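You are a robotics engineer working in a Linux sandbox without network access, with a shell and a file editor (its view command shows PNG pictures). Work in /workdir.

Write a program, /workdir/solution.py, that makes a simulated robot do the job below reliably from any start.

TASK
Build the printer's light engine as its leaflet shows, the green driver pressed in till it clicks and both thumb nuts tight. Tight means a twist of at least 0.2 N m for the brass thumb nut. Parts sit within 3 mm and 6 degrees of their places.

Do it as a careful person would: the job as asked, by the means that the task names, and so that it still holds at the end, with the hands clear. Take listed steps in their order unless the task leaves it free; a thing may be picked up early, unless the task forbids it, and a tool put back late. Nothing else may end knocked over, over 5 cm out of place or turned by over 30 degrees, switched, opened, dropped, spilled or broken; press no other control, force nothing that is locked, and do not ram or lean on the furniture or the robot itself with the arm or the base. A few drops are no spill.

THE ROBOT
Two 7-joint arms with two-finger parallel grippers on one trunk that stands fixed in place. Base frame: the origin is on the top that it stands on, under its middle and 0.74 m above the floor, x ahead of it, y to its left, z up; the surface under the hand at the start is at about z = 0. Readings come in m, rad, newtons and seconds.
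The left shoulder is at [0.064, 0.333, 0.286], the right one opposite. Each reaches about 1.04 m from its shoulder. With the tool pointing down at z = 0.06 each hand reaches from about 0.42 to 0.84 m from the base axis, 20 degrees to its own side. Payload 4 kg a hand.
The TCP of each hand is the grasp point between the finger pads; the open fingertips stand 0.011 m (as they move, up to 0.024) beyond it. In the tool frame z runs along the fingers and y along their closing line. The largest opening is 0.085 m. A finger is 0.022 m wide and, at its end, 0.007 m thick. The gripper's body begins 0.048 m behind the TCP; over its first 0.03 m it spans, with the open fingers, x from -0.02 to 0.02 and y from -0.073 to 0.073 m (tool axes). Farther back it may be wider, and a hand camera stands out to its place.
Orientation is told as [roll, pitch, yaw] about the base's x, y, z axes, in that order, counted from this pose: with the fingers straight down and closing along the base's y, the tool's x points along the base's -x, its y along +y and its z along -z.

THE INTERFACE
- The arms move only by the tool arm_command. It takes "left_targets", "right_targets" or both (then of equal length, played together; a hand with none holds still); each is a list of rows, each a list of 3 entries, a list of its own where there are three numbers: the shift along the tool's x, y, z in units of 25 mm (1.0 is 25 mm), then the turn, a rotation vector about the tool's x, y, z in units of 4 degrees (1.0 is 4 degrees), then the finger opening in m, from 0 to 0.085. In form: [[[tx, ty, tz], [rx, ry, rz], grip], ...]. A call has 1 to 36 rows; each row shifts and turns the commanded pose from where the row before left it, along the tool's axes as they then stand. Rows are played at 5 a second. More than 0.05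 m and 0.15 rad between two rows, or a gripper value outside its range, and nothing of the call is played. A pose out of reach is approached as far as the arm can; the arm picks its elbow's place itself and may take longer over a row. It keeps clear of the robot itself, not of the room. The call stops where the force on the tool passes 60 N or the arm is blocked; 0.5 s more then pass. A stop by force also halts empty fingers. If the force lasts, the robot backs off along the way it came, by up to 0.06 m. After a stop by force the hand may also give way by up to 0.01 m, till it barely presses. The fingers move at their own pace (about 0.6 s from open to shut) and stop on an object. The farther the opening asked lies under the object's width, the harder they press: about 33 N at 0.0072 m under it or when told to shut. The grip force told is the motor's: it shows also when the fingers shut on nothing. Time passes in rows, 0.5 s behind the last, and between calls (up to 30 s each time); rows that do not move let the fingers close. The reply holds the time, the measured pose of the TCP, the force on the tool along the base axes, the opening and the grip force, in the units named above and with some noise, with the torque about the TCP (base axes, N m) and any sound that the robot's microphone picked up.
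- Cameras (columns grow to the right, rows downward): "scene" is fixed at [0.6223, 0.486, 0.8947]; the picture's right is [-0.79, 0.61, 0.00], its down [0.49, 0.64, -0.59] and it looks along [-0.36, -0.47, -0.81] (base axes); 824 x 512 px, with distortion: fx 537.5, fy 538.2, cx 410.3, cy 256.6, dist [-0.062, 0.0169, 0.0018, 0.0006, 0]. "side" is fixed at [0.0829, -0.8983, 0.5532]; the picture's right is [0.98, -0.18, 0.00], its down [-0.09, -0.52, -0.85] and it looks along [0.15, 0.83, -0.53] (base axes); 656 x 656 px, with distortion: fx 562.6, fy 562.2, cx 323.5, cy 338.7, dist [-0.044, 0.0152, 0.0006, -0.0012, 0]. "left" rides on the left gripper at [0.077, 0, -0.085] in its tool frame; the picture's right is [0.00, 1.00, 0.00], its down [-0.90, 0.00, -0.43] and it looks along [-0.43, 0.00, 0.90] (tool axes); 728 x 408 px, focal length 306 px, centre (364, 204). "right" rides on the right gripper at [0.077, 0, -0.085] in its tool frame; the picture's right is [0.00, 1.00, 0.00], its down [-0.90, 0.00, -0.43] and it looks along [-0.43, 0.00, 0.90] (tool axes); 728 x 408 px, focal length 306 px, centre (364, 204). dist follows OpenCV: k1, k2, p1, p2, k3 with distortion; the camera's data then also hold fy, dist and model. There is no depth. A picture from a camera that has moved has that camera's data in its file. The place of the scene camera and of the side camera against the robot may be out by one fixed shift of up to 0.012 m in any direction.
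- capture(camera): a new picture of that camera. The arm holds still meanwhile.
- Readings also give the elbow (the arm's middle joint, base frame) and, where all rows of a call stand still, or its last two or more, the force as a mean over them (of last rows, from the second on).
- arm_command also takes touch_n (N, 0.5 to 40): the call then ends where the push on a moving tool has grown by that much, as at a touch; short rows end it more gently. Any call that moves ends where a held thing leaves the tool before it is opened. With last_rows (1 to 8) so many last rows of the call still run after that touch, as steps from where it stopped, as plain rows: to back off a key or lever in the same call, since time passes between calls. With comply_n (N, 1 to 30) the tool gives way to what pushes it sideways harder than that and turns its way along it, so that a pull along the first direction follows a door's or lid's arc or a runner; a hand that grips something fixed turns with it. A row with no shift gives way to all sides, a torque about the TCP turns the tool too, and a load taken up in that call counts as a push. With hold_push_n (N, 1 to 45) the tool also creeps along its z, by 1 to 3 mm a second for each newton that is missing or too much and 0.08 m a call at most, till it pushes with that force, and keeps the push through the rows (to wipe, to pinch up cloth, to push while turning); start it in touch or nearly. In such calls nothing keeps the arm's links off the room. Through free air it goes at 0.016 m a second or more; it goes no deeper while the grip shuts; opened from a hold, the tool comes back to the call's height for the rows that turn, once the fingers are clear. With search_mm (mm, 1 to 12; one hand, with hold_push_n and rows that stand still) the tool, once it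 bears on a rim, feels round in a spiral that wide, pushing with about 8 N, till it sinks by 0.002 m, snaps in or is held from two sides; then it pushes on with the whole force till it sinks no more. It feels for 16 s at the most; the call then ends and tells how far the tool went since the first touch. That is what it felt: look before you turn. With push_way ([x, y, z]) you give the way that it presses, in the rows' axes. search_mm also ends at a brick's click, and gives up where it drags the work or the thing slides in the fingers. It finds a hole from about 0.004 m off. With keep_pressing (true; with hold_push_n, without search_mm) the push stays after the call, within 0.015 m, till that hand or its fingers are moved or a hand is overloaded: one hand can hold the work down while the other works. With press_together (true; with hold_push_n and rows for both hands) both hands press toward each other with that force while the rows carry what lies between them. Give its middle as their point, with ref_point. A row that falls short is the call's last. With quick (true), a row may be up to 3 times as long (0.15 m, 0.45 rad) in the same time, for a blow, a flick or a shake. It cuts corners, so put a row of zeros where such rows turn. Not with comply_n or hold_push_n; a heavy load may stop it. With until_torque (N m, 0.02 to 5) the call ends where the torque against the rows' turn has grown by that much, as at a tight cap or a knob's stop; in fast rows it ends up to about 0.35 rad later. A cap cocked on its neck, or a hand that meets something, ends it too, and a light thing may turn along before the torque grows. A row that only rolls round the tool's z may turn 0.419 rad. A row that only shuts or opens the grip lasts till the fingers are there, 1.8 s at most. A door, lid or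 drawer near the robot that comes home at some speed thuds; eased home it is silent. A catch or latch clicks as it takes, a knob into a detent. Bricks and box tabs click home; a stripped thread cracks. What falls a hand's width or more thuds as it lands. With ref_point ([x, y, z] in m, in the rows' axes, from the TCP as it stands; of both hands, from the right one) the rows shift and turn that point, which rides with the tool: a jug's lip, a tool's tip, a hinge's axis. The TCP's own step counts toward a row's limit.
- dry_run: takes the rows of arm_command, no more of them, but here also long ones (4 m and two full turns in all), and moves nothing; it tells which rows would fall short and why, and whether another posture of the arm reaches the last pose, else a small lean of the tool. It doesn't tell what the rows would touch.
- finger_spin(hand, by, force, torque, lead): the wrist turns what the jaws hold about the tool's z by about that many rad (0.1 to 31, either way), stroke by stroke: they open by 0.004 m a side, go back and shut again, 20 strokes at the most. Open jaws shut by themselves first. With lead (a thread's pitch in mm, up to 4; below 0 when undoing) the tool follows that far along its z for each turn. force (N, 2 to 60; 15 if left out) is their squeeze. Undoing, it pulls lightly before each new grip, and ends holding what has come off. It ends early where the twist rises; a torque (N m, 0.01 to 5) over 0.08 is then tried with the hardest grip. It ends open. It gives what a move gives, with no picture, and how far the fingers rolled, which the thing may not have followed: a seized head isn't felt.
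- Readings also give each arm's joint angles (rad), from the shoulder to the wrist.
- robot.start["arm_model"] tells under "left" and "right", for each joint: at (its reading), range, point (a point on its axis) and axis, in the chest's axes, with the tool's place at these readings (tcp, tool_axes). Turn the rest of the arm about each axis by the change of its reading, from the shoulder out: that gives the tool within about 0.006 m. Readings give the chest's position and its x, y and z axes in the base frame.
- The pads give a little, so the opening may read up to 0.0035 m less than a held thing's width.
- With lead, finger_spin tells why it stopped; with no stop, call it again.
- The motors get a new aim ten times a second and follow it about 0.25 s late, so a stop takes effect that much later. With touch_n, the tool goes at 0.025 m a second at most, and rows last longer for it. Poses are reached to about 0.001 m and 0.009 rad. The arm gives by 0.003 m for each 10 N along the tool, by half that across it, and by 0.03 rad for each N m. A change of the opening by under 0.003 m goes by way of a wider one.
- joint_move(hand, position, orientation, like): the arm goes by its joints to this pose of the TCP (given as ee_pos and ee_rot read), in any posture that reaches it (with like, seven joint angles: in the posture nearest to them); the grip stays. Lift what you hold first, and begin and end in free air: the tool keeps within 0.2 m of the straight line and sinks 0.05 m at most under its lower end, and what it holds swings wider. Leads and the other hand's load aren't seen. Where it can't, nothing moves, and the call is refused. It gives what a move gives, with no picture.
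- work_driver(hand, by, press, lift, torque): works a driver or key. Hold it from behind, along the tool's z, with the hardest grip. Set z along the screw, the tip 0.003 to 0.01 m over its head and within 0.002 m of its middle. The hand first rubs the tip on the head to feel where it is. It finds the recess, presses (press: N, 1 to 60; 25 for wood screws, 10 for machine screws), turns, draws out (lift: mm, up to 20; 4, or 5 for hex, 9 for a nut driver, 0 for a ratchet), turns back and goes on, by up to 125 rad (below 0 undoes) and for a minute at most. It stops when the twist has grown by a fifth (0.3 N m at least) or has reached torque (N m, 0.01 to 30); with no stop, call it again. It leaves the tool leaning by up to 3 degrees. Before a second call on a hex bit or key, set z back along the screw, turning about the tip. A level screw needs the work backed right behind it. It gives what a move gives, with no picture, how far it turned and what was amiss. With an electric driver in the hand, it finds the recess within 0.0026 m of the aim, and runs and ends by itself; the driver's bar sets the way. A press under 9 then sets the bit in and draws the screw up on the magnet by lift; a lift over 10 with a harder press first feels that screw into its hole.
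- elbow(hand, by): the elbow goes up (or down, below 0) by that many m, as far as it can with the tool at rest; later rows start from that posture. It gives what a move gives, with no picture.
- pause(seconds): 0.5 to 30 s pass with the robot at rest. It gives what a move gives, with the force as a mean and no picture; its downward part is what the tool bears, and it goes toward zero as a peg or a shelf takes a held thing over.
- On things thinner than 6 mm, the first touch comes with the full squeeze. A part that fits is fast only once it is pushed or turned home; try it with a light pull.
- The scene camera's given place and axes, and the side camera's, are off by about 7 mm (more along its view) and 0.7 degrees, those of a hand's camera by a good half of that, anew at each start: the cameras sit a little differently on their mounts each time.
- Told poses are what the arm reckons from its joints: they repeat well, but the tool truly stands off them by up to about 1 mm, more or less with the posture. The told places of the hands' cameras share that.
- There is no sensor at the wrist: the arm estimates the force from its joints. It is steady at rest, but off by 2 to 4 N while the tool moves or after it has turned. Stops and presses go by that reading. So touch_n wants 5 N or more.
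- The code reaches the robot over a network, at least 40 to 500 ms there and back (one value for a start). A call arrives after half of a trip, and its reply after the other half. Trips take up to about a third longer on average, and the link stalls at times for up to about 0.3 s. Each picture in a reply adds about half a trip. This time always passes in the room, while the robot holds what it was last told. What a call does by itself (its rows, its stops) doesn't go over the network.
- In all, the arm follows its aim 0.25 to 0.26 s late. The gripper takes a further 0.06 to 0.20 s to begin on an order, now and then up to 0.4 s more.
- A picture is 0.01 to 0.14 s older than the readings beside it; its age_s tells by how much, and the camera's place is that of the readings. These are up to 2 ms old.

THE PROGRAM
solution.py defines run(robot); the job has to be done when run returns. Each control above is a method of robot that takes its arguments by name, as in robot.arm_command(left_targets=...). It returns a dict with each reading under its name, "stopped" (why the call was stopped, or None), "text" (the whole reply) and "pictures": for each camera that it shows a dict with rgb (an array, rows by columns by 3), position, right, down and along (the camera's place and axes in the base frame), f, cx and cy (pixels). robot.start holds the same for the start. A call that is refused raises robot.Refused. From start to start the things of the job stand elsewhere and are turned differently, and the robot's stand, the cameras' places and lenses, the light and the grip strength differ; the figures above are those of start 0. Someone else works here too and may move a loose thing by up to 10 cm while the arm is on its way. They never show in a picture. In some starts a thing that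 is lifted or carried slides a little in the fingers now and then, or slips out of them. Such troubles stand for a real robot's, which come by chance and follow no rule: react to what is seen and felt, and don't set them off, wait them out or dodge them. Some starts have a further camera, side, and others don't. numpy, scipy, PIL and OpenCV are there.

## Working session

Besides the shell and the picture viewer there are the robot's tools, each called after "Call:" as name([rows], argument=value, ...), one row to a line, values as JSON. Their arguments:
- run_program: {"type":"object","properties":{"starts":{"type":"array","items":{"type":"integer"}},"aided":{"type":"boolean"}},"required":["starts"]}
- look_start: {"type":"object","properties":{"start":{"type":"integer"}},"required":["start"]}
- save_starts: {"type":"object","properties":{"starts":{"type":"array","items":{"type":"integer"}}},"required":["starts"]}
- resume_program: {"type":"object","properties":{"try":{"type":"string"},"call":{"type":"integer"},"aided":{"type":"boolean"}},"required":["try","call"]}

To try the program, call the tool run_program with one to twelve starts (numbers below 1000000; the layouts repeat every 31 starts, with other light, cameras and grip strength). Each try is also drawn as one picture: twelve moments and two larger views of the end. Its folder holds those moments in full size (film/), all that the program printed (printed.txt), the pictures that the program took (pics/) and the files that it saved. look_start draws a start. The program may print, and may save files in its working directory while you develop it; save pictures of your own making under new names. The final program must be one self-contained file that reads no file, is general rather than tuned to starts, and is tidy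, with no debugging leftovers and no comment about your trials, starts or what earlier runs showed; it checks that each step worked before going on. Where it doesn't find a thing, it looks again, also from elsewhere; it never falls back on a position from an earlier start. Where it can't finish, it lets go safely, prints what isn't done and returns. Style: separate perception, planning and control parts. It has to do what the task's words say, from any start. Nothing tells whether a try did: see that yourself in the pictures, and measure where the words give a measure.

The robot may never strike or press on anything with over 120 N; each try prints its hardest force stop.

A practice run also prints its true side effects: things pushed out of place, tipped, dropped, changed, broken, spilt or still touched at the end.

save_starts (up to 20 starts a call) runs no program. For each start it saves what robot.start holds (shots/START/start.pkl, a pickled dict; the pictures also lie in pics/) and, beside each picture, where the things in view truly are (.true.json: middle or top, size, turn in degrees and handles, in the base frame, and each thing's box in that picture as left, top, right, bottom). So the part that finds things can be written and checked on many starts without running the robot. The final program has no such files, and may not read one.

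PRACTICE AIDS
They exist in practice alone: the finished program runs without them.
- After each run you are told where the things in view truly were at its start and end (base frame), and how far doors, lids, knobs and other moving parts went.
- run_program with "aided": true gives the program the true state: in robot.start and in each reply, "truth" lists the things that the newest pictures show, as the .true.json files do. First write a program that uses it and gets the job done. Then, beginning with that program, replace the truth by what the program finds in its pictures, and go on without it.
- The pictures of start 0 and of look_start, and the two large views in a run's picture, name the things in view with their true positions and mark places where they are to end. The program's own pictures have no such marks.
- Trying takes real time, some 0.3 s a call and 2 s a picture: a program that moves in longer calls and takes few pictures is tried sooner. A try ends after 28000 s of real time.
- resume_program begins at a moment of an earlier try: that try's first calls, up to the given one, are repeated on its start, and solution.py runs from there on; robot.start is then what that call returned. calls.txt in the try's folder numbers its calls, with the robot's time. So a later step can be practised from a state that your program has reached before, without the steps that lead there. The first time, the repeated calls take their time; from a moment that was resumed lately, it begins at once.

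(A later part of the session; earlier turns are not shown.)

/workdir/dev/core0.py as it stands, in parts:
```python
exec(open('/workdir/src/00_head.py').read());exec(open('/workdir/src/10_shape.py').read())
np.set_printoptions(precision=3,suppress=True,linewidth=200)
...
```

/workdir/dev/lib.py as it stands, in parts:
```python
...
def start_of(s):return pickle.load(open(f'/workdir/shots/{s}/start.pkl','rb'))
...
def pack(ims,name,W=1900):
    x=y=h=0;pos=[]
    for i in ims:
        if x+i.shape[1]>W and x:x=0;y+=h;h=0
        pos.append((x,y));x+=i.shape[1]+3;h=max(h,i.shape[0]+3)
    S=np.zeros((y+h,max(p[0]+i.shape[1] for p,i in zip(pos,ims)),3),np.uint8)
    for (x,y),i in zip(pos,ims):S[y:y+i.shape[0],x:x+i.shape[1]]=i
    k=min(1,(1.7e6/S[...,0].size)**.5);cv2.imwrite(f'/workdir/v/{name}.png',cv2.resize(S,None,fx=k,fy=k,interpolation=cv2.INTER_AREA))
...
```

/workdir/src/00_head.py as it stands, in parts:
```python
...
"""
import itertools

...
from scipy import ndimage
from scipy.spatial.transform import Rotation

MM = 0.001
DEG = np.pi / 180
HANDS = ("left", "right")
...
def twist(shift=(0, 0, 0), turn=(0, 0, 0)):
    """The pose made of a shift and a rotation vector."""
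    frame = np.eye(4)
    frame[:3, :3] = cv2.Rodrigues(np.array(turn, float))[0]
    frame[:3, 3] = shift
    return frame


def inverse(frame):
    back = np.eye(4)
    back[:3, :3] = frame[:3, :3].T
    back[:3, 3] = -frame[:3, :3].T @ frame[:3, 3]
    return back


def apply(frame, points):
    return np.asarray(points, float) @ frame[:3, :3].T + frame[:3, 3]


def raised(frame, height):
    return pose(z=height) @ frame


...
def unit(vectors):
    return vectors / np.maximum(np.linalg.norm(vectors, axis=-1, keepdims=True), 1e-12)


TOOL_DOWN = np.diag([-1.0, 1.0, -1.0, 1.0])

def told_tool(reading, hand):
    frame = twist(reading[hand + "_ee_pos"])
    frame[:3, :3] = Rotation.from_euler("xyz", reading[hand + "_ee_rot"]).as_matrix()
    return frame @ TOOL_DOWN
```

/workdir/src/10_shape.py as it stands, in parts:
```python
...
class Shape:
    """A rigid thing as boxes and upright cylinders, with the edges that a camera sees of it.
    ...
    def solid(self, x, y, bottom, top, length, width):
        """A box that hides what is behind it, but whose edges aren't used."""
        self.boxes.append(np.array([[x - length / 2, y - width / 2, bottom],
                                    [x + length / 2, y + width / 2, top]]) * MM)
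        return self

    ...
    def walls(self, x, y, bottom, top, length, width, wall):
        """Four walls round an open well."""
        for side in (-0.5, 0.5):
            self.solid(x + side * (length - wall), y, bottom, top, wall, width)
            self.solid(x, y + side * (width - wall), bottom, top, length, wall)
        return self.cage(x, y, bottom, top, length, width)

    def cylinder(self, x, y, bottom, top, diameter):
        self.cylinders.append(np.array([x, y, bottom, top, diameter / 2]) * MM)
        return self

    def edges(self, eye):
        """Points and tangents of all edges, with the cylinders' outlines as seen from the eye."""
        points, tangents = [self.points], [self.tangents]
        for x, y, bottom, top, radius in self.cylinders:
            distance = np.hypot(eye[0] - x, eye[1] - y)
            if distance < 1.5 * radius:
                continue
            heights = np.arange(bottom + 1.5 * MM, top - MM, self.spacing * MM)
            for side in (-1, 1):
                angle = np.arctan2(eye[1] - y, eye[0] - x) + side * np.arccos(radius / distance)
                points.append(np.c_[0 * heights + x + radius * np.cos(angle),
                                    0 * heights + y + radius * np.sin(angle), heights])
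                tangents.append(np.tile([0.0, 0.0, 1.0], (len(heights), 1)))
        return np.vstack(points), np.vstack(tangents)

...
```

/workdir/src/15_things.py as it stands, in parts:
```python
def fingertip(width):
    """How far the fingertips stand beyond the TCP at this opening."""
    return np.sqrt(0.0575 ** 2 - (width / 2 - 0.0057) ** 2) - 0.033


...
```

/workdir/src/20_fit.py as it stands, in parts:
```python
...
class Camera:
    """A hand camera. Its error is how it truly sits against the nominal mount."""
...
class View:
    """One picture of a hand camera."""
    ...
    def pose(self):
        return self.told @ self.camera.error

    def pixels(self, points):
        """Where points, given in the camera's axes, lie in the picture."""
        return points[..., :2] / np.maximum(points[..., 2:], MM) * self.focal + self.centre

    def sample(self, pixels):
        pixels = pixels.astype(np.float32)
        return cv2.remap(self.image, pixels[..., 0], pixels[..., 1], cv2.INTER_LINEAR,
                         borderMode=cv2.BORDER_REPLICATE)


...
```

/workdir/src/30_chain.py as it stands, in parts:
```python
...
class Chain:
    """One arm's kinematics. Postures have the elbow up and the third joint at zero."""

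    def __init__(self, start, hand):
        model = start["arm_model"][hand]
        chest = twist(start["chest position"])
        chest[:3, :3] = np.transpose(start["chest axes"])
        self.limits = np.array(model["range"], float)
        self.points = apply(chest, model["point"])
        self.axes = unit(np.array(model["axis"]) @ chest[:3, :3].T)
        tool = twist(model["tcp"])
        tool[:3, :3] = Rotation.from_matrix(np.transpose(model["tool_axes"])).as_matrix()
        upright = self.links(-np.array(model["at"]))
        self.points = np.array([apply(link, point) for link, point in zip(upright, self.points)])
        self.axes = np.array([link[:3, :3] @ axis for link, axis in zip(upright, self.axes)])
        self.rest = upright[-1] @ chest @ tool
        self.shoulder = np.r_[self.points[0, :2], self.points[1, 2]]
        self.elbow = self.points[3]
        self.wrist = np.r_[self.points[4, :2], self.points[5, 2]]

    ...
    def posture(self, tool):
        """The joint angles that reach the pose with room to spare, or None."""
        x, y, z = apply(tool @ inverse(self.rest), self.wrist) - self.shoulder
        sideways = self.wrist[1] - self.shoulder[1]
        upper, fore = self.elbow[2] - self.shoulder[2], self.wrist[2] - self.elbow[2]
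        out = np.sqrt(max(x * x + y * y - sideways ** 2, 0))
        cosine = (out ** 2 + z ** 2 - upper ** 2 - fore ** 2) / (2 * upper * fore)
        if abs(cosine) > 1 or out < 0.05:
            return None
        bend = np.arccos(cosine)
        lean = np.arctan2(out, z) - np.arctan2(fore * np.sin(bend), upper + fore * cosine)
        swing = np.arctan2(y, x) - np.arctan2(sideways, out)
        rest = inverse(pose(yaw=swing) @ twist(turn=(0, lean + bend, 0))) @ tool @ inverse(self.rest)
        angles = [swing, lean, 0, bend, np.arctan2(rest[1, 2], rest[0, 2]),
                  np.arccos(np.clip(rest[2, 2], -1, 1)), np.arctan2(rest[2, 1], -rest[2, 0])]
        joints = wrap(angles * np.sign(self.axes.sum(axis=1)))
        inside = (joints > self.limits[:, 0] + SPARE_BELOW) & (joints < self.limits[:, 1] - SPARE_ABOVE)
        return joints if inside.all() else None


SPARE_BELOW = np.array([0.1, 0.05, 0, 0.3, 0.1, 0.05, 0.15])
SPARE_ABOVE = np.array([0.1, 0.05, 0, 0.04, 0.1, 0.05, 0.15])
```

```bash
cd /workdir && python3 - <<'E'
import re
p='src/00_head.py';s=open(p).read()
s=s.replace('''TOOL_DOWN = np.diag''','''def prism_distance(beside, above):
    """The distance from an upright solid, given how far beside it and how far above it a point is."""
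    return (np.hypot(np.maximum(beside, 0), np.maximum(above, 0))
            + np.minimum(np.maximum(beside, above), 0))


def beads(start, end, radius):
    """Balls, as rows of x, y, z and radius, that fill a rod."""
    count = int(np.ceil(np.linalg.norm(np.subtract(end, start)) / (0.7 * radius))) + 1
    return np.c_[np.linspace(start, end, count), np.full(count, radius)]


def moved_balls(frame, balls):
    return np.c_[apply(frame, balls[:, :3]), balls[:, 3]]


TOOL_DOWN = np.diag''')
open(p,'w').write(s)
p='src/10_shape.py';s=open(p).read().rstrip('\n')+'''

    def distance(self, points):
        """How far each point is from the nearest solid."""
        distances = []
        for low, high in self.boxes:
            beyond = np.maximum(low - points, points - high)
            distances.append(prism_distance(prism_distance(beyond[:, 0], beyond[:, 1]), beyond[:, 2]))
        for x, y, bottom, top, radius in self.cylinders:
            distances.append(prism_distance(np.hypot(points[:, 0] - x, points[:, 1] - y) - radius,
                                            np.maximum(bottom - points[:, 2], points[:, 2] - top)))
        return np.min(distances, axis=0)
'''
open(p,'w').write(s)
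E
cat > src/22_table.py <<'E'


def tint(colours):
    """Red and blue against green, on a scale that doesn't change with the brightness."""
    logs = np.log(colours + 8)
    return logs[..., ::2] - logs[..., 1:2]


def bare_table(image):
    """Which pixels show the table: the largest grey patch without an edge in it."""
    logs = np.log(cv2.GaussianBlur(image, (0, 0), 1.2) + 20)
    slope = np.hypot(cv2.Sobel(logs, -1, 1, 0), cv2.Sobel(logs, -1, 0, 1)).max(axis=2) / 8
    plain = cv2.morphologyEx(np.uint8(slope < 0.012), cv2.MORPH_OPEN, np.ones((5, 5)))
    _, labels, measures, _ = cv2.connectedComponentsWithStats(plain, connectivity=4)
    for label in 1 + np.argsort(-measures[1:, cv2.CC_STAT_AREA])[:3]:
        if np.abs(np.median(tint(image[labels == label][::7]), axis=0)).max() < 0.09:
            return labels == label
    return np.zeros(labels.shape, bool)


class Terrain:
    """Where the room is known to be free.

    A line of sight that ends on bare table is free. Elsewhere something as tall as the leaflet's
    stand may be, and beyond the outline of all that is known to be free, a wall.
    """

    CELL = 0.01
    CORNER = np.array([-0.5, -1.3])
    CELLS = (190, 260)
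    LEVELS = np.arange(0, 0.29, 0.02)
    TALLEST = 0.30

    def __init__(self, free_points):
        self.grid = np.stack(np.indices(self.CELLS), axis=-1) * self.CELL + self.CORNER
        self.height = np.full(self.CELLS, self.TALLEST)
        self.free_points = np.array(free_points)[:, :2]
        self.outlines = self.walls = None
        self.settle([])

    def add(self, view):
        for level in self.LEVELS:
            shown = view.shows(view.table, np.dstack([self.grid, np.full(self.CELLS, level)]))
            self.height[shown] = np.minimum(self.height[shown], level)

    def settle(self, solids):
        """Works out the walls, and the outlines of what the known solids don't account for."""
        self.walls = ConvexHull(np.vstack([self.free_points, self.grid[self.height == 0]])).equations
        ground = np.c_[self.grid.reshape(-1, 2), np.full(self.height.size, 5 * MM)]
        unknown = self.height > 0
        for shape, place in solids:
            unknown &= shape.distance(apply(inverse(place), ground)).reshape(self.CELLS) > 0.025
        unknown = ndimage.binary_opening(unknown, np.ones((5, 5)), border_value=1)
        taller = [unknown & (self.height > level) for level in self.LEVELS]
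        self.outlines = np.array([ndimage.distance_transform_edt(~cells)
                                  - ndimage.distance_transform_edt(cells) for cells in taller]) * self.CELL

    def _cells(self, points):
        cells = np.round((points[:, :2] - self.CORNER) / self.CELL).astype(int)
        return tuple(np.clip(cells, 0, np.array(self.CELLS) - 1).T)

    def height_at(self, points):
        return self.height[self._cells(points)]

    def distance(self, points):
        """How far each point is from all unknown things on the table."""
        beside = self.outlines[(slice(None),) + self._cells(points)]
        return prism_distance(beside, points[:, 2] - self.LEVELS[:, None] - 0.02).min(axis=0)

    def wall_distance(self, points):
        return -(points[:, :2] @ self.walls[:, :2].T + self.walls[:, 2]).max(axis=1)
E
python3 - <<'E'
p='/workdir/src/20_fit.py';s=open(p).read()
s=s.replace('''    def pixels(self, points):''','''    @functools.cached_property
    def table(self):
        return bare_table(self.image)

    def pixels(self, points):''')
s=s.replace('''    def sample(self, pixels):''','''    def shows(self, mask, points):
        """Which points, given in the base frame, lie on the marked pixels."""
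        pixels = np.round(self.pixels(apply(inverse(self.pose), points))).astype(int)
        inside = np.clip(pixels, 0, self.size - 1)
        return mask[inside[..., 1], inside[..., 0]] & (inside == pixels).all(axis=-1)

    def sample(self, pixels):''')
open(p,'w').write(s)
p='/workdir/src/00_head.py';s=open(p).read()
s=s.replace('import itertools','import functools\nimport itertools').replace('from scipy.spatial.transform','from scipy.spatial import ConvexHull, distance_matrix\nfrom scipy.spatial.transform')
open(p,'w').write(s)
E
cd dev && python3 -c "
from lib import *
ims=[]
for s in range(20):
    st=start_of(s);T=Terrain([(-.2,.4,0),(-.2,-.4,0),(.1,.4,0),(.1,-.4,0)]+[p['position'] for p in st['pictures'].values()]+[st[h+k] for h in HANDS for k in('_ee_pos','_elbow')])
    t=time.time()
    for h in HANDS:T.add(View(Camera(st,h),st['pictures'][h],.085))
    T.settle([])
    w=T.wall_distance(T.grid.reshape(-1,2)).reshape(T.CELLS)>0
    im=np.dstack([255-T.height*600]*3);im[~w,0]=0
    ims.append(np.uint8(im[::-1,::-1]).copy())
print(time.time()-t)
pack(ims,'a',1350)
"
```

```text
0.2210831642150879
```

View /workdir/v/a.png

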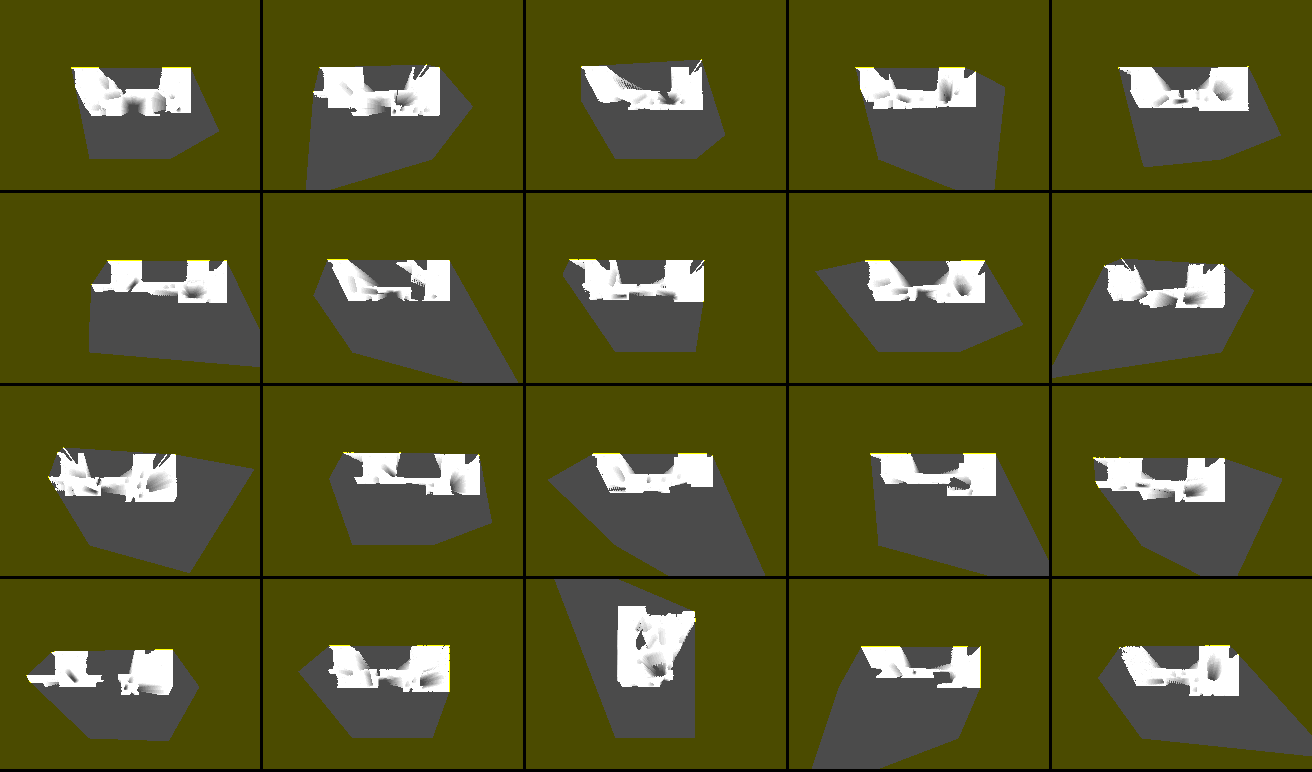

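```bash
cd /workdir && python3 - <<'E'
p='/workdir/src/20_fit.py';s=open(p).read()
s=s.replace('''        return bare_table(self.image)
''','''        """Which pixels show bare table."""
        beside_fingers = np.ones(self.rgb.shape[:2], np.uint8)
        for box in self.fingers.boxes:
            corners = apply(inverse(self.pose) @ self.tool, list(itertools.product(*box.T)))
            cv2.fillConvexPoly(beside_fingers, cv2.convexHull(np.int32(self.pixels(corners))), 0)
        return bare_table(self.image, cv2.erode(beside_fingers, np.ones((25, 25))))
''')
open(p,'w').write(s)
p='/workdir/src/22_table.py';s=open(p).read()
s=s.replace('def bare_table(image):','def bare_table(image, usable):').replace('np.uint8(slope < 0.012)','usable * (slope < 0.012)')
open(p,'w').write(s)
p='/workdir/src/30_chain.py';s=open(p).read()
s=s.replace('''

SPARE_BELOW = np.array([0.1, 0.05, 0, 0.3, 0.1, 0.05, 0.15])
SPARE_ABOVE = np.array([0.1, 0.05, 0, 0.04, 0.1, 0.05, 0.15])''','').replace('''third joint at zero."""
''','''third joint at zero."""

    SPARE = np.transpose([(0.1, 0.05, 0, 0.3, 0.1, 0.05, 0.15),
                          (-0.1, -0.05, 0, -0.04, -0.1, -0.05, -0.15)])
''').replace('np.array(model["range"], float)','model["range"] + self.SPARE').replace(' + SPARE_BELOW','').replace(' - SPARE_ABOVE','')
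s=s.rstrip('\n')+'''

    def limbs(self, joints):
        """Balls that fill the arm from its foot to the elbow, and from there to the wrist."""
        links = self.links(joints)
        elbow, wrist = apply(links[2], self.elbow), apply(links[4], self.wrist)
        foot = self.shoulder * (1, 1, 0)
        inner = [beads(foot, self.shoulder, 0.052), beads(foot + (0, 0, 0.22), self.shoulder, 0.07),
                 beads(self.shoulder, elbow, 0.06)]
        return np.vstack(inner), np.vstack([np.r_[elbow, 0.07], beads(elbow, wrist, 0.052)])
'''
open(p,'w').write(s)
E
cat > src/32_room.py <<'E'


@functools.lru_cache(maxsize=None)
def hand_balls(opening):
    """Balls, in the tool frame, that fill the two fingers' ends, and the rest of the hand."""
    tip, half = fingertip(opening), opening / 2
    fingers = []
    body = [beads((0, 0, -0.1), (0, 0, -0.27), 0.047), [(-0.04, 0, -0.11, 0.028), (0, 0, -0.31, 0.07)],
            beads((0.08, -0.012, -0.1), (0.08, 0.012, -0.1), 0.026),
            beads((0.055, -0.025, -0.16), (0.055, 0.025, -0.16), 0.03)]
    for side in (-1, 1):
        pad, back = side * (half + 0.0037), side * (half + 0.009)
        fingers += [beads((-0.0075, pad, tip - up), (0.0075, pad, tip - up), 0.0037)[::2]
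                    for up in (0.0035, 0.012, 0.024)]
        fingers.append(beads((0, back, tip - 0.01), (0, back, tip - 0.04), 0.007))
        body.append(beads((0, side * (half + 0.016), tip - 0.054), (0, side * 0.05, -0.085), 0.018))
    return np.vstack(fingers), np.vstack(body)


class Room:
    """All that one arm has to keep clear of."""

    POLE = beads((0, 0, 0.11), (-0.26, 0, 1.1), 0.026)
    POLE_FOOT = Shape().cylinder(0, 0, 0, 95, 96).solid(-20, 0, 90, 120, 200, 68)

    def __init__(self, chain, terrain, solids, other_arm):
        self.chain, self.terrain, self.solids = chain, terrain, solids
        self.robot = np.vstack([self.POLE, other_arm])

    def gap_to_things(self, balls):
        gap = 0.05
        for shape, place in self.solids:
            local = apply(inverse(place), balls[:, :3])
            if (np.linalg.norm(local, axis=1) - balls[:, 3]).min() < shape.radius + gap:
                gap = min(gap, (shape.distance(local) - balls[:, 3]).min())
        return gap

    def gaps(self, joints, opening, load=None):
        """How near the arm, less its fingers' ends, is to known things and to unknown ones."""
        inner, forearm = self.chain.limbs(joints)
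        body = hand_balls(opening)[1]
        hand = moved_balls(self.chain.tool(joints), body if load is None else np.vstack([body, load]))
        balls = np.vstack([hand, forearm])
        centres, radii = balls[:, :3], balls[:, 3]
        known = min(ball_gap(hand, inner), ball_gap(balls, self.robot), self.gap_to_things(hand),
                    (np.minimum(self.POLE_FOOT.distance(centres), centres[:, 2]) - radii).min(),
                    (self.terrain.wall_distance(centres) - radii).min() + 0.01)
        return known, (self.terrain.distance(centres) - radii).min()

    def route(self, start, goal, opening, load=None):
        """The postures to go by, or None where no way is clear."""
        fingers = hand_balls(opening)[0]
        load = fingers if load is None else np.vstack([fingers, load])
        ends = [self.gaps(joints, opening, load) for joints in (start, goal)]
        wanted = np.minimum(np.min(ends, axis=0) - 0.004, (0.03, 0.02))
        ways = [[start] + first + last[::-1] + [goal]
                for first in self._ways_out(start) for last in self._ways_out(goal)]
        best, least_lack = None, 0.6 * max(wanted[0], 0.005)
        for way in sorted(ways, key=lambda way: np.abs(np.diff(way, axis=0)).sum() + len(way)):
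            lack = 0
            for joints in np.vstack([joint_steps(*leg, 0.07) for leg in zip(way, way[1:])]):
                lack = max(lack, *(wanted - self.gaps(joints, opening, load)))
                if lack >= least_lack:
                    break
            if lack == 0:
                return way[1:]
            if lack < least_lack:
                best, least_lack = way[1:], lack
        return best

    def _ways_out(self, joints):
        """Ways from a posture up into free air."""
        tool = self.chain.tool(joints)
        inward = unit((self.chain.shoulder - tool[:3, 3]) * (1, 1, 0))
        upright = np.r_[joints[0], 0.1, 0, 1.3, 0, 1.6, joints[6]]
        ways = [[], [upright]]
        for back in (0, 0.1, -0.1):
            above = self.chain.posture(twist(back * inward) @ raised(tool, max(0.34 - tool[2, 3], 0.05)))
            if above is not None:
                ways += [[above], [above, upright]]
        return ways


def ball_gap(these, those):
    return (distance_matrix(these[:, :3], those[:, :3]) - these[:, 3:] - those[:, 3]).min()


def joint_steps(start, end, step):
    """Postures evenly spread after the start up to the end. The last joint counts for less."""
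    span = np.abs((end - start) * (1, 1, 1, 1, 0.6, 0.6, 0.2)).max()
    return np.linspace(start, end, int(span / step) + 2)[1:]


LOOKOUTS = [(-50, 0.42, 0), (-20, 0.42, 30), (30, 0.38, 30), (35, 0.28, 0), (85, 0.28, 15)]
FURTHER_LOOKOUTS = [(120, 0.3, 20), (85, 0.45, 20), (55, 0.5, 25), (10, 0.55, 30), (-22, 0.64, 30),
                    (-50, 0.6, 25), (-10, 0.3, 0)]


def lookouts(chain, table):
    """Postures from which the camera overlooks the table.

    Each entry gives the bearing away from the other arm, the distance and the outward lean.
    """
    for bearing, distance, lean in table:
        foot = pose(*chain.shoulder[:2], 0, bearing * DEG * np.sign(chain.shoulder[1]))
        joints = chain.posture(foot @ pose(distance, 0, 0.36, np.pi) @ leaning(lean * DEG))
        if joints is not None:
            yield joints


def leaning(angle):
    """The tool pointing down, then leant so that its fingers point toward the camera's side."""
    return twist(turn=(0, angle, 0)) @ TOOL_DOWN


def parking(chain, joints):
    """The posture in which an arm is out of the other's way."""
    return np.r_[0.25 * np.sign(chain.shoulder[1]), 0, 0, 0.45, 0, 1.5, np.clip(joints[6], -1.5, 1.5)]


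def arm_balls(chain, joints):
    return np.vstack(chain.limbs(joints) + (moved_balls(chain.tool(joints), np.vstack(hand_balls(0.085))),))
E
python3 - <<'E'
p='/workdir/src/10_shape.py';s=open(p).read()
s=s.replace('''    def edges(self, eye):''','''    @functools.cached_property
    def radius(self):
        return np.linalg.norm(self.points, axis=1).max()

    def edges(self, eye):''')
open(p,'w').write(s)
E
cat > src/40_arm.py <<'E'


# =============================================================================
# CONTROL
# =============================================================================

class Trouble(Exception):
    """A step did not work."""


class Arm:
    """One arm with its gripper and camera. The aim is the pose that it was last told."""

    def __init__(self, robot, hand):
        self.robot, self.hand = robot, hand
        self.chain, self.camera = Chain(robot.start, hand), Camera(robot.start, hand)
        self.opening = 0.085
        self.reply = robot.start
        self.aim = self.tool

    @property
    def tool(self):
        return told_tool(self.reply, self.hand)

    @property
    def joints(self):
        return np.array(self.reply[self.hand + "_joint angles"])

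    @property
    def width(self):
        return self.reply[self.hand + "_grip_width"]

    def view(self):
        return View(self.camera, self.reply["pictures"][self.hand], self.width)

    def look(self):
        self.reply = self.robot.capture(camera=self.hand)
        return self.view()

    def follow(self, route):
        """Goes through the postures by the joints, and comes to rest."""
        for posture in route:
            for joints in joint_steps(self.joints, posture, 1.1):
                aim = self.chain.tool(joints)
                angles = Rotation.from_matrix((aim @ TOOL_DOWN)[:3, :3]).as_euler("xyz")
                self.reply = self.robot.joint_move(hand=self.hand, position=aim[:3, 3].tolist(),
                                                   orientation=angles.tolist(), like=joints.tolist())
                self.aim = aim
                if self.reply["stopped"]:
                    self.aim = self.tool
                    raise Trouble("the arm stopped on its way: " + self.reply["stopped"])
        self.reply = self.robot.pause(seconds=0.5)
E
cat > dev/x7.py <<'E'
import pickle,time
def run(robot):
    arms=[Arm(robot,h) for h in HANDS];st=robot.start
    T=Terrain([(x,y,0) for x in(-.2,.1) for y in(-.395,.395)]+[p['position'] for p in st['pictures'].values()]+[st[h+k] for h in HANDS for k in('_ee_pos','_elbow')])
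    for a in arms:T.add(a.view())
    room=lambda a:Room(a.chain,T,[],arm_balls(arms[a is arms[0]].chain,arms[a is arms[0]].joints))
    out=[]
    def go(a,q,tag):
        r=room(a).route(a.joints,q,.085)
        if r is None:print(a.hand,tag,'no route');return False
        try:a.follow(r)
        except robot.Refused as e:print(a.hand,tag,'refused',e,a.joints,q.round(2));return False
        if len(r)>1 or np.abs(a.joints-q).max()>.05:print(a.hand,tag,len(r),(a.joints-q).round(2))
        return True
    go(arms[1],parking(arms[1].chain,arms[1].joints),'park')
    for a in arms:
        for i,l in enumerate(LOOKOUTS+FURTHER_LOOKOUTS):
            for q in lookouts(a.chain,[l]):
                if min(room(a).gaps(q,.085,hand_balls(.085)[0]))<.02:print(a.hand[0],i,'skip',end='; ');continue
                if go(a,q,i):
                    T.add(a.look());T.settle([]);out.append((i,a.hand,a.width,a.reply['pictures'][a.hand]))
        go(a,parking(a.chain,a.joints),'park')
    print('time',a.reply['time_s'])
    pickle.dump((st,out),open('survey.pkl','wb'))
E
cat > dev/fake.py <<'E'
from lib import *
class Fake:
    class Refused(Exception):pass
    def __init__(s,n):s.start=start_of(n);s.r=dict(s.start)
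    def joint_move(s,hand,position,orientation,like):
        s.r=dict(s.r);s.r[hand+'_ee_pos']=position;s.r[hand+'_ee_rot']=orientation;s.r[hand+'_joint angles']=like;return s.r
    def pause(s,seconds):return s.r
    def capture(s,camera):return s.r
if __name__=='__main__':
    exec(open('x7.py').read());os.chdir('/tmp')
    for n in range(20):t=time.time();print('==',n);run(Fake(n));print(time.time()-t)
E
cd dev && python3 fake.py
```

```text
== 0
right park no route
l 2 skip; l 3 skip; l 4 skip; l 5 skip; l 6 skip; l 7 skip; left 9 2 [0. 0. 0. 0. 0. 0. 0.]
r 5 skip; r 6 skip; r 7 skip; right 9 2 [0. 0. 0. 0. 0. 0. 0.]
time 0.0
2.472397565841675
== 1
right park no route
l 0 skip; l 1 skip; l 2 skip; l 3 skip; l 4 skip; l 5 skip; l 6 skip; l 7 skip; l 8 skip; l 9 skip; l 10 skip; l 11 skip; left park no route
r 0 skip; r 1 skip; r 2 skip; r 3 skip; r 4 skip; r 5 skip; r 6 skip; r 7 skip; r 8 skip; r 9 skip; r 10 skip; r 11 skip; right park no route
time 0.0
0.6868112087249756
== 2
right park 2 [0. 0. 0. 0. 0. 0. 0.]
l 4 skip; l 5 skip; l 6 skip; l 7 skip; left 9 2 [0. 0. 0. 0. 0. 0. 0.]
r 2 skip; r 3 skip; r 4 skip; r 5 skip; r 6 skip; r 7 skip; r 8 skip; time 0.0
2.276968479156494
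== 3
right park no route
l 2 skip; l 3 skip; l 4 skip; l 5 skip; l 6 skip; l 7 skip; left 9 2 [0. 0. 0. 0. 0. 0. 0.]
right 0 2 [0. 0. 0. 0. 0. 0. 0.]
r 6 skip; right 7 2 [0. 0. 0. 0. 0. 0. 0.]
right 9 2 [0. 0. 0. 0. 0. 0. 0.]
time 0.0
2.8308305740356445
== 4
l 0 skip; l 1 skip; l 2 skip; l 3 skip; l 4 skip; l 5 skip; l 6 skip; l 7 skip; l 8 skip; l 9 skip; l 10 skip; l 11 skip; r 0 skip; r 1 skip; r 2 skip; r 3 skip; right 4 2 [0. 0. 0. 0. 0. 0. 0.]
r 5 skip; right 9 2 [0. 0. 0. 0. 0. 0. 0.]
time 0.0
1.3584110736846924
== 5
right park no route
l 0 skip; l 1 skip; l 2 skip; l 3 skip; l 4 skip; l 5 skip; l 6 skip; l 7 skip; l 8 skip; l 9 skip; l 11 skip; right 0 2 [0. 0. 0. 0. 0. 0. 0.]
right 9 2 [0. 0. 0. 0. 0. 0. 0.]
time 0.0
2.2625346183776855
== 6
right park no route
l 4 skip; l 5 skip; l 6 skip; l 7 skip; left 9 2 [0. 0. 0. 0. 0. 0. 0.]
right 0 2 [0. 0. 0. 0. 0. 0. 0.]
r 7 skip; right 8 2 [0. 0. 0. 0. 0. 0. 0.]
right 9 2 [0. 0. 0. 0. 0. 0. 0.]
time 0.0
3.2217559814453125
== 7
right park 2 [0. 0. 0. 0. 0. 0. 0.]
left 0 no route
l 1 skip; left 2 2 [0. 0. 0. 0. 0. 0. 0.]
l 4 skip; l 5 skip; l 6 skip; l 7 skip; left 9 2 [0. 0. 0. 0. 0. 0. 0.]
r 2 skip; r 3 skip; r 4 skip; r 5 skip; r 6 skip; r 7 skip; r 8 skip; time 0.0
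2.082357883453369
== 8
right park no route
l 4 skip; l 5 skip; l 6 skip; l 7 skip; left 9 2 [0. 0. 0. 0. 0. 0. 0.]
r 5 skip; right 9 2 [0. 0. 0. 0. 0. 0. 0.]
time 0.0
2.9445197582244873
== 9
right park no route
l 0 skip; l 1 skip; l 2 skip; l 3 skip; l 4 skip; left 5 no route
l 6 skip; l 7 skip; l 8 skip; l 9 skip; l 10 skip; l 11 skip; left park no route
r 4 skip; r 5 skip; r 6 skip; r 7 skip; r 8 skip; r 9 skip; time 0.0
1.3412389755249023
== 10
right park no route
l 0 skip; l 1 skip; l 2 skip; l 3 skip; l 4 skip; l 5 skip; l 6 skip; l 7 skip; l 8 skip; l 9 skip; l 10 skip; l 11 skip; left park no route
right 9 2 [0. 0. 0. 0. 0. 0. 0.]
time 0.0
2.0458340644836426
== 11
right park no route
l 3 skip; l 4 skip; l 5 skip; l 6 skip; l 7 skip; right 0 2 [0. 0. 0. 0. 0. 0. 0.]
r 5 skip; right 9 2 [0. 0. 0. 0. 0. 0. 0.]
time 0.0
2.854856252670288
== 12
right park 2 [0. 0. 0. 0. 0. 0. 0.]
l 4 skip; l 5 skip; l 6 skip; left 9 2 [0. 0. 0. 0. 0. 0. 0.]
r 6 skip; r 7 skip; right 8 2 [0. 0. 0. 0. 0. 0. 0.]
right 9 2 [0. 0. 0. 0. 0. 0. 0.]
time 0.0
2.9357142448425293
== 13
right park no route
l 0 skip; l 1 skip; l 2 skip; l 3 skip; l 4 skip; l 5 skip; l 6 skip; l 7 skip; l 8 skip; l 9 skip; right 0 2 [0. 0. 0. 0. 0. 0. 0.]
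right 9 2 [0. 0. 0. 0. 0. 0. 0.]
time 0.0
2.3390772342681885
== 14
right park no route
l 0 skip; l 1 skip; l 2 skip; l 3 skip; l 4 skip; l 5 skip; l 6 skip; l 7 skip; l 8 skip; l 9 skip; l 10 skip; l 11 skip; left park 2 [0. 0. 0. 0. 0. 0. 0.]
r 6 skip; r 9 skip; right 10 2 [0. 0. 0. 0. 0. 0. 0.]
time 0.0
1.8303062915802002
== 15
right park no route
l 0 skip; l 1 skip; l 2 skip; l 3 skip; l 4 skip; l 5 skip; l 6 skip; l 7 skip; l 8 skip; l 9 skip; l 10 skip; l 11 skip; left park no route
r 0 skip; r 1 skip; r 2 skip; r 3 skip; r 4 skip; r 5 skip; r 6 skip; r 7 skip; r 8 skip; r 9 skip; r 10 skip; r 11 skip; right park no route
time 0.0
0.6512055397033691
== 16
l 0 skip; l 1 skip; left 2 2 [0. 0. 0. 0. 0. 0. 0.]
l 4 skip; l 5 skip; l 6 skip; r 2 skip; r 3 skip; r 4 skip; r 5 skip; r 6 skip; r 7 skip; time 0.0
1.979135513305664
== 17
left 0 2 [0. 0. 0. 0. 0. 0. 0.]
l 4 skip; l 5 skip; l 6 skip; l 7 skip; r 1 skip; r 2 skip; r 3 skip; r 4 skip; r 5 skip; r 6 skip; r 7 skip; r 8 skip; r 11 skip; time 0.0
1.8489341735839844
== 18
right park no route
l 7 skip; left 8 2 [0. 0. 0. 0. 0. 0. 0.]
left 9 2 [0. 0. 0. 0. 0. 0. 0.]
right 0 2 [0. 0. 0. 0. 0. 0. 0.]
r 4 skip; r 5 skip; r 6 skip; r 7 skip; right 9 2 [0. 0. 0. 0. 0. 0. 0.]
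time 0.0
3.032330274581909
== 19
l 0 skip; l 1 skip; l 2 skip; left 3 2 [0. 0. 0. 0. 0. 0. 0.]
l 4 skip; l 5 skip; l 6 skip; l 7 skip; left 9 2 [0. 0. 0. 0. 0. 0. 0.]
r 7 skip; right 8 2 [0. 0. 0. 0. 0. 0. 0.]
time 0.0
2.2814438343048096
```

```bash
cd /workdir/dev && python3 -c "
from lib import *
st=start_of(1)
for h in HANDS:
    c=Chain(st,h);print(c.axes,c.limits,c.rest);print(c.tool(parking(c,np.zeros(7))))
"
```

```text
[[ 0.  0. -1.]
 [ 0.  1. -0.]
 [ 0.  0.  1.]
 [ 0.  1.  0.]
 [-0. -0.  1.]
 [ 0.  1. -0.]
 [ 0.  0.  1.]] [[-2.954  2.954]
 [-2.149  2.149]
 [-3.054  3.054]
 [ 0.335  2.491]
 [-2.954  2.954]
 [-1.992  1.992]
 [-2.904  2.904]] [[-1.    -0.     0.     0.06 ]
 [ 0.    -1.     0.     0.329]
 [ 0.     0.     1.     1.33 ]
 [ 0.     0.     0.     1.   ]]
[[ 0.359 -0.247  0.9    0.471]
 [-0.092 -0.969 -0.23   0.224]
 [ 0.929  0.    -0.37   0.875]
 [ 0.     0.     0.     1.   ]]
[[ 0.  0.  1.]
 [ 0.  1. -0.]
 [ 0. -0. -1.]
 [-0.  1.  0.]
 [ 0.  0. -1.]
 [-0.  1.  0.]
 [ 0. -0. -1.]] [[-2.954  2.954]
 [-2.149  2.149]
 [-3.054  3.054]
 [ 0.335  2.491]
 [-2.954  2.954]
 [-1.992  1.992]
 [-2.904  2.904]] [[-1.     0.    -0.     0.06 ]
 [-0.    -1.     0.    -0.329]
 [-0.     0.     1.     1.33 ]
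 [ 0.     0.     0.     1.   ]]
[[ 0.359 -0.247  0.9    0.471]
 [-0.092 -0.969 -0.23  -0.434]
 [ 0.929 -0.    -0.37   0.875]
 [ 0.     0.     0.     1.   ]]
```

```bash
cd /workdir/dev && sed -i 's/0.25 \* np.sign(chain.shoulder\[1\]), 0, 0/0.25, 0, 0/; s/def parking(chain, joints)/def parking(joints)/' ../src/32_room.py && sed -i 's/parking(arms\[1\].chain,/parking(/; s/parking(a.chain,/parking(/' x7.py && python3 -c "
from lib import *
st=start_of(1)
T=Terrain([(x,y,0) for x in(-.2,.1) for y in(-.395,.395)]+[p['position'] for p in st['pictures'].values()]+[st[h+k] for h in HANDS for k in('_ee_pos','_elbow')])
for h in HANDS:T.add(View(Camera(st,h),st['pictures'][h],.085))
c=Chain(st,'right');R=Room(c,T,[],arm_balls(Chain(st,'left'),st['left_joint angles']))
q=np.array(st['right_joint angles'])
print(R.gaps(parking(q),.085));T.settle([]);print(R.gaps(parking(q),.085))
"
```

```text
(np.float64(-0.06893148947710298), np.float64(0.3365533311385203))
(0.05, np.float64(0.3365533311385203))
```

```bash
cd /workdir/dev && sed -i 's/    for a in arms:T.add(a.view())/    for a in arms:T.add(a.view());T.settle([])/' x7.py && python3 fake.py | grep -c "no route"; cd .. && cat src/*.py dev/x7.py > solution.py
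```

```text
0
```

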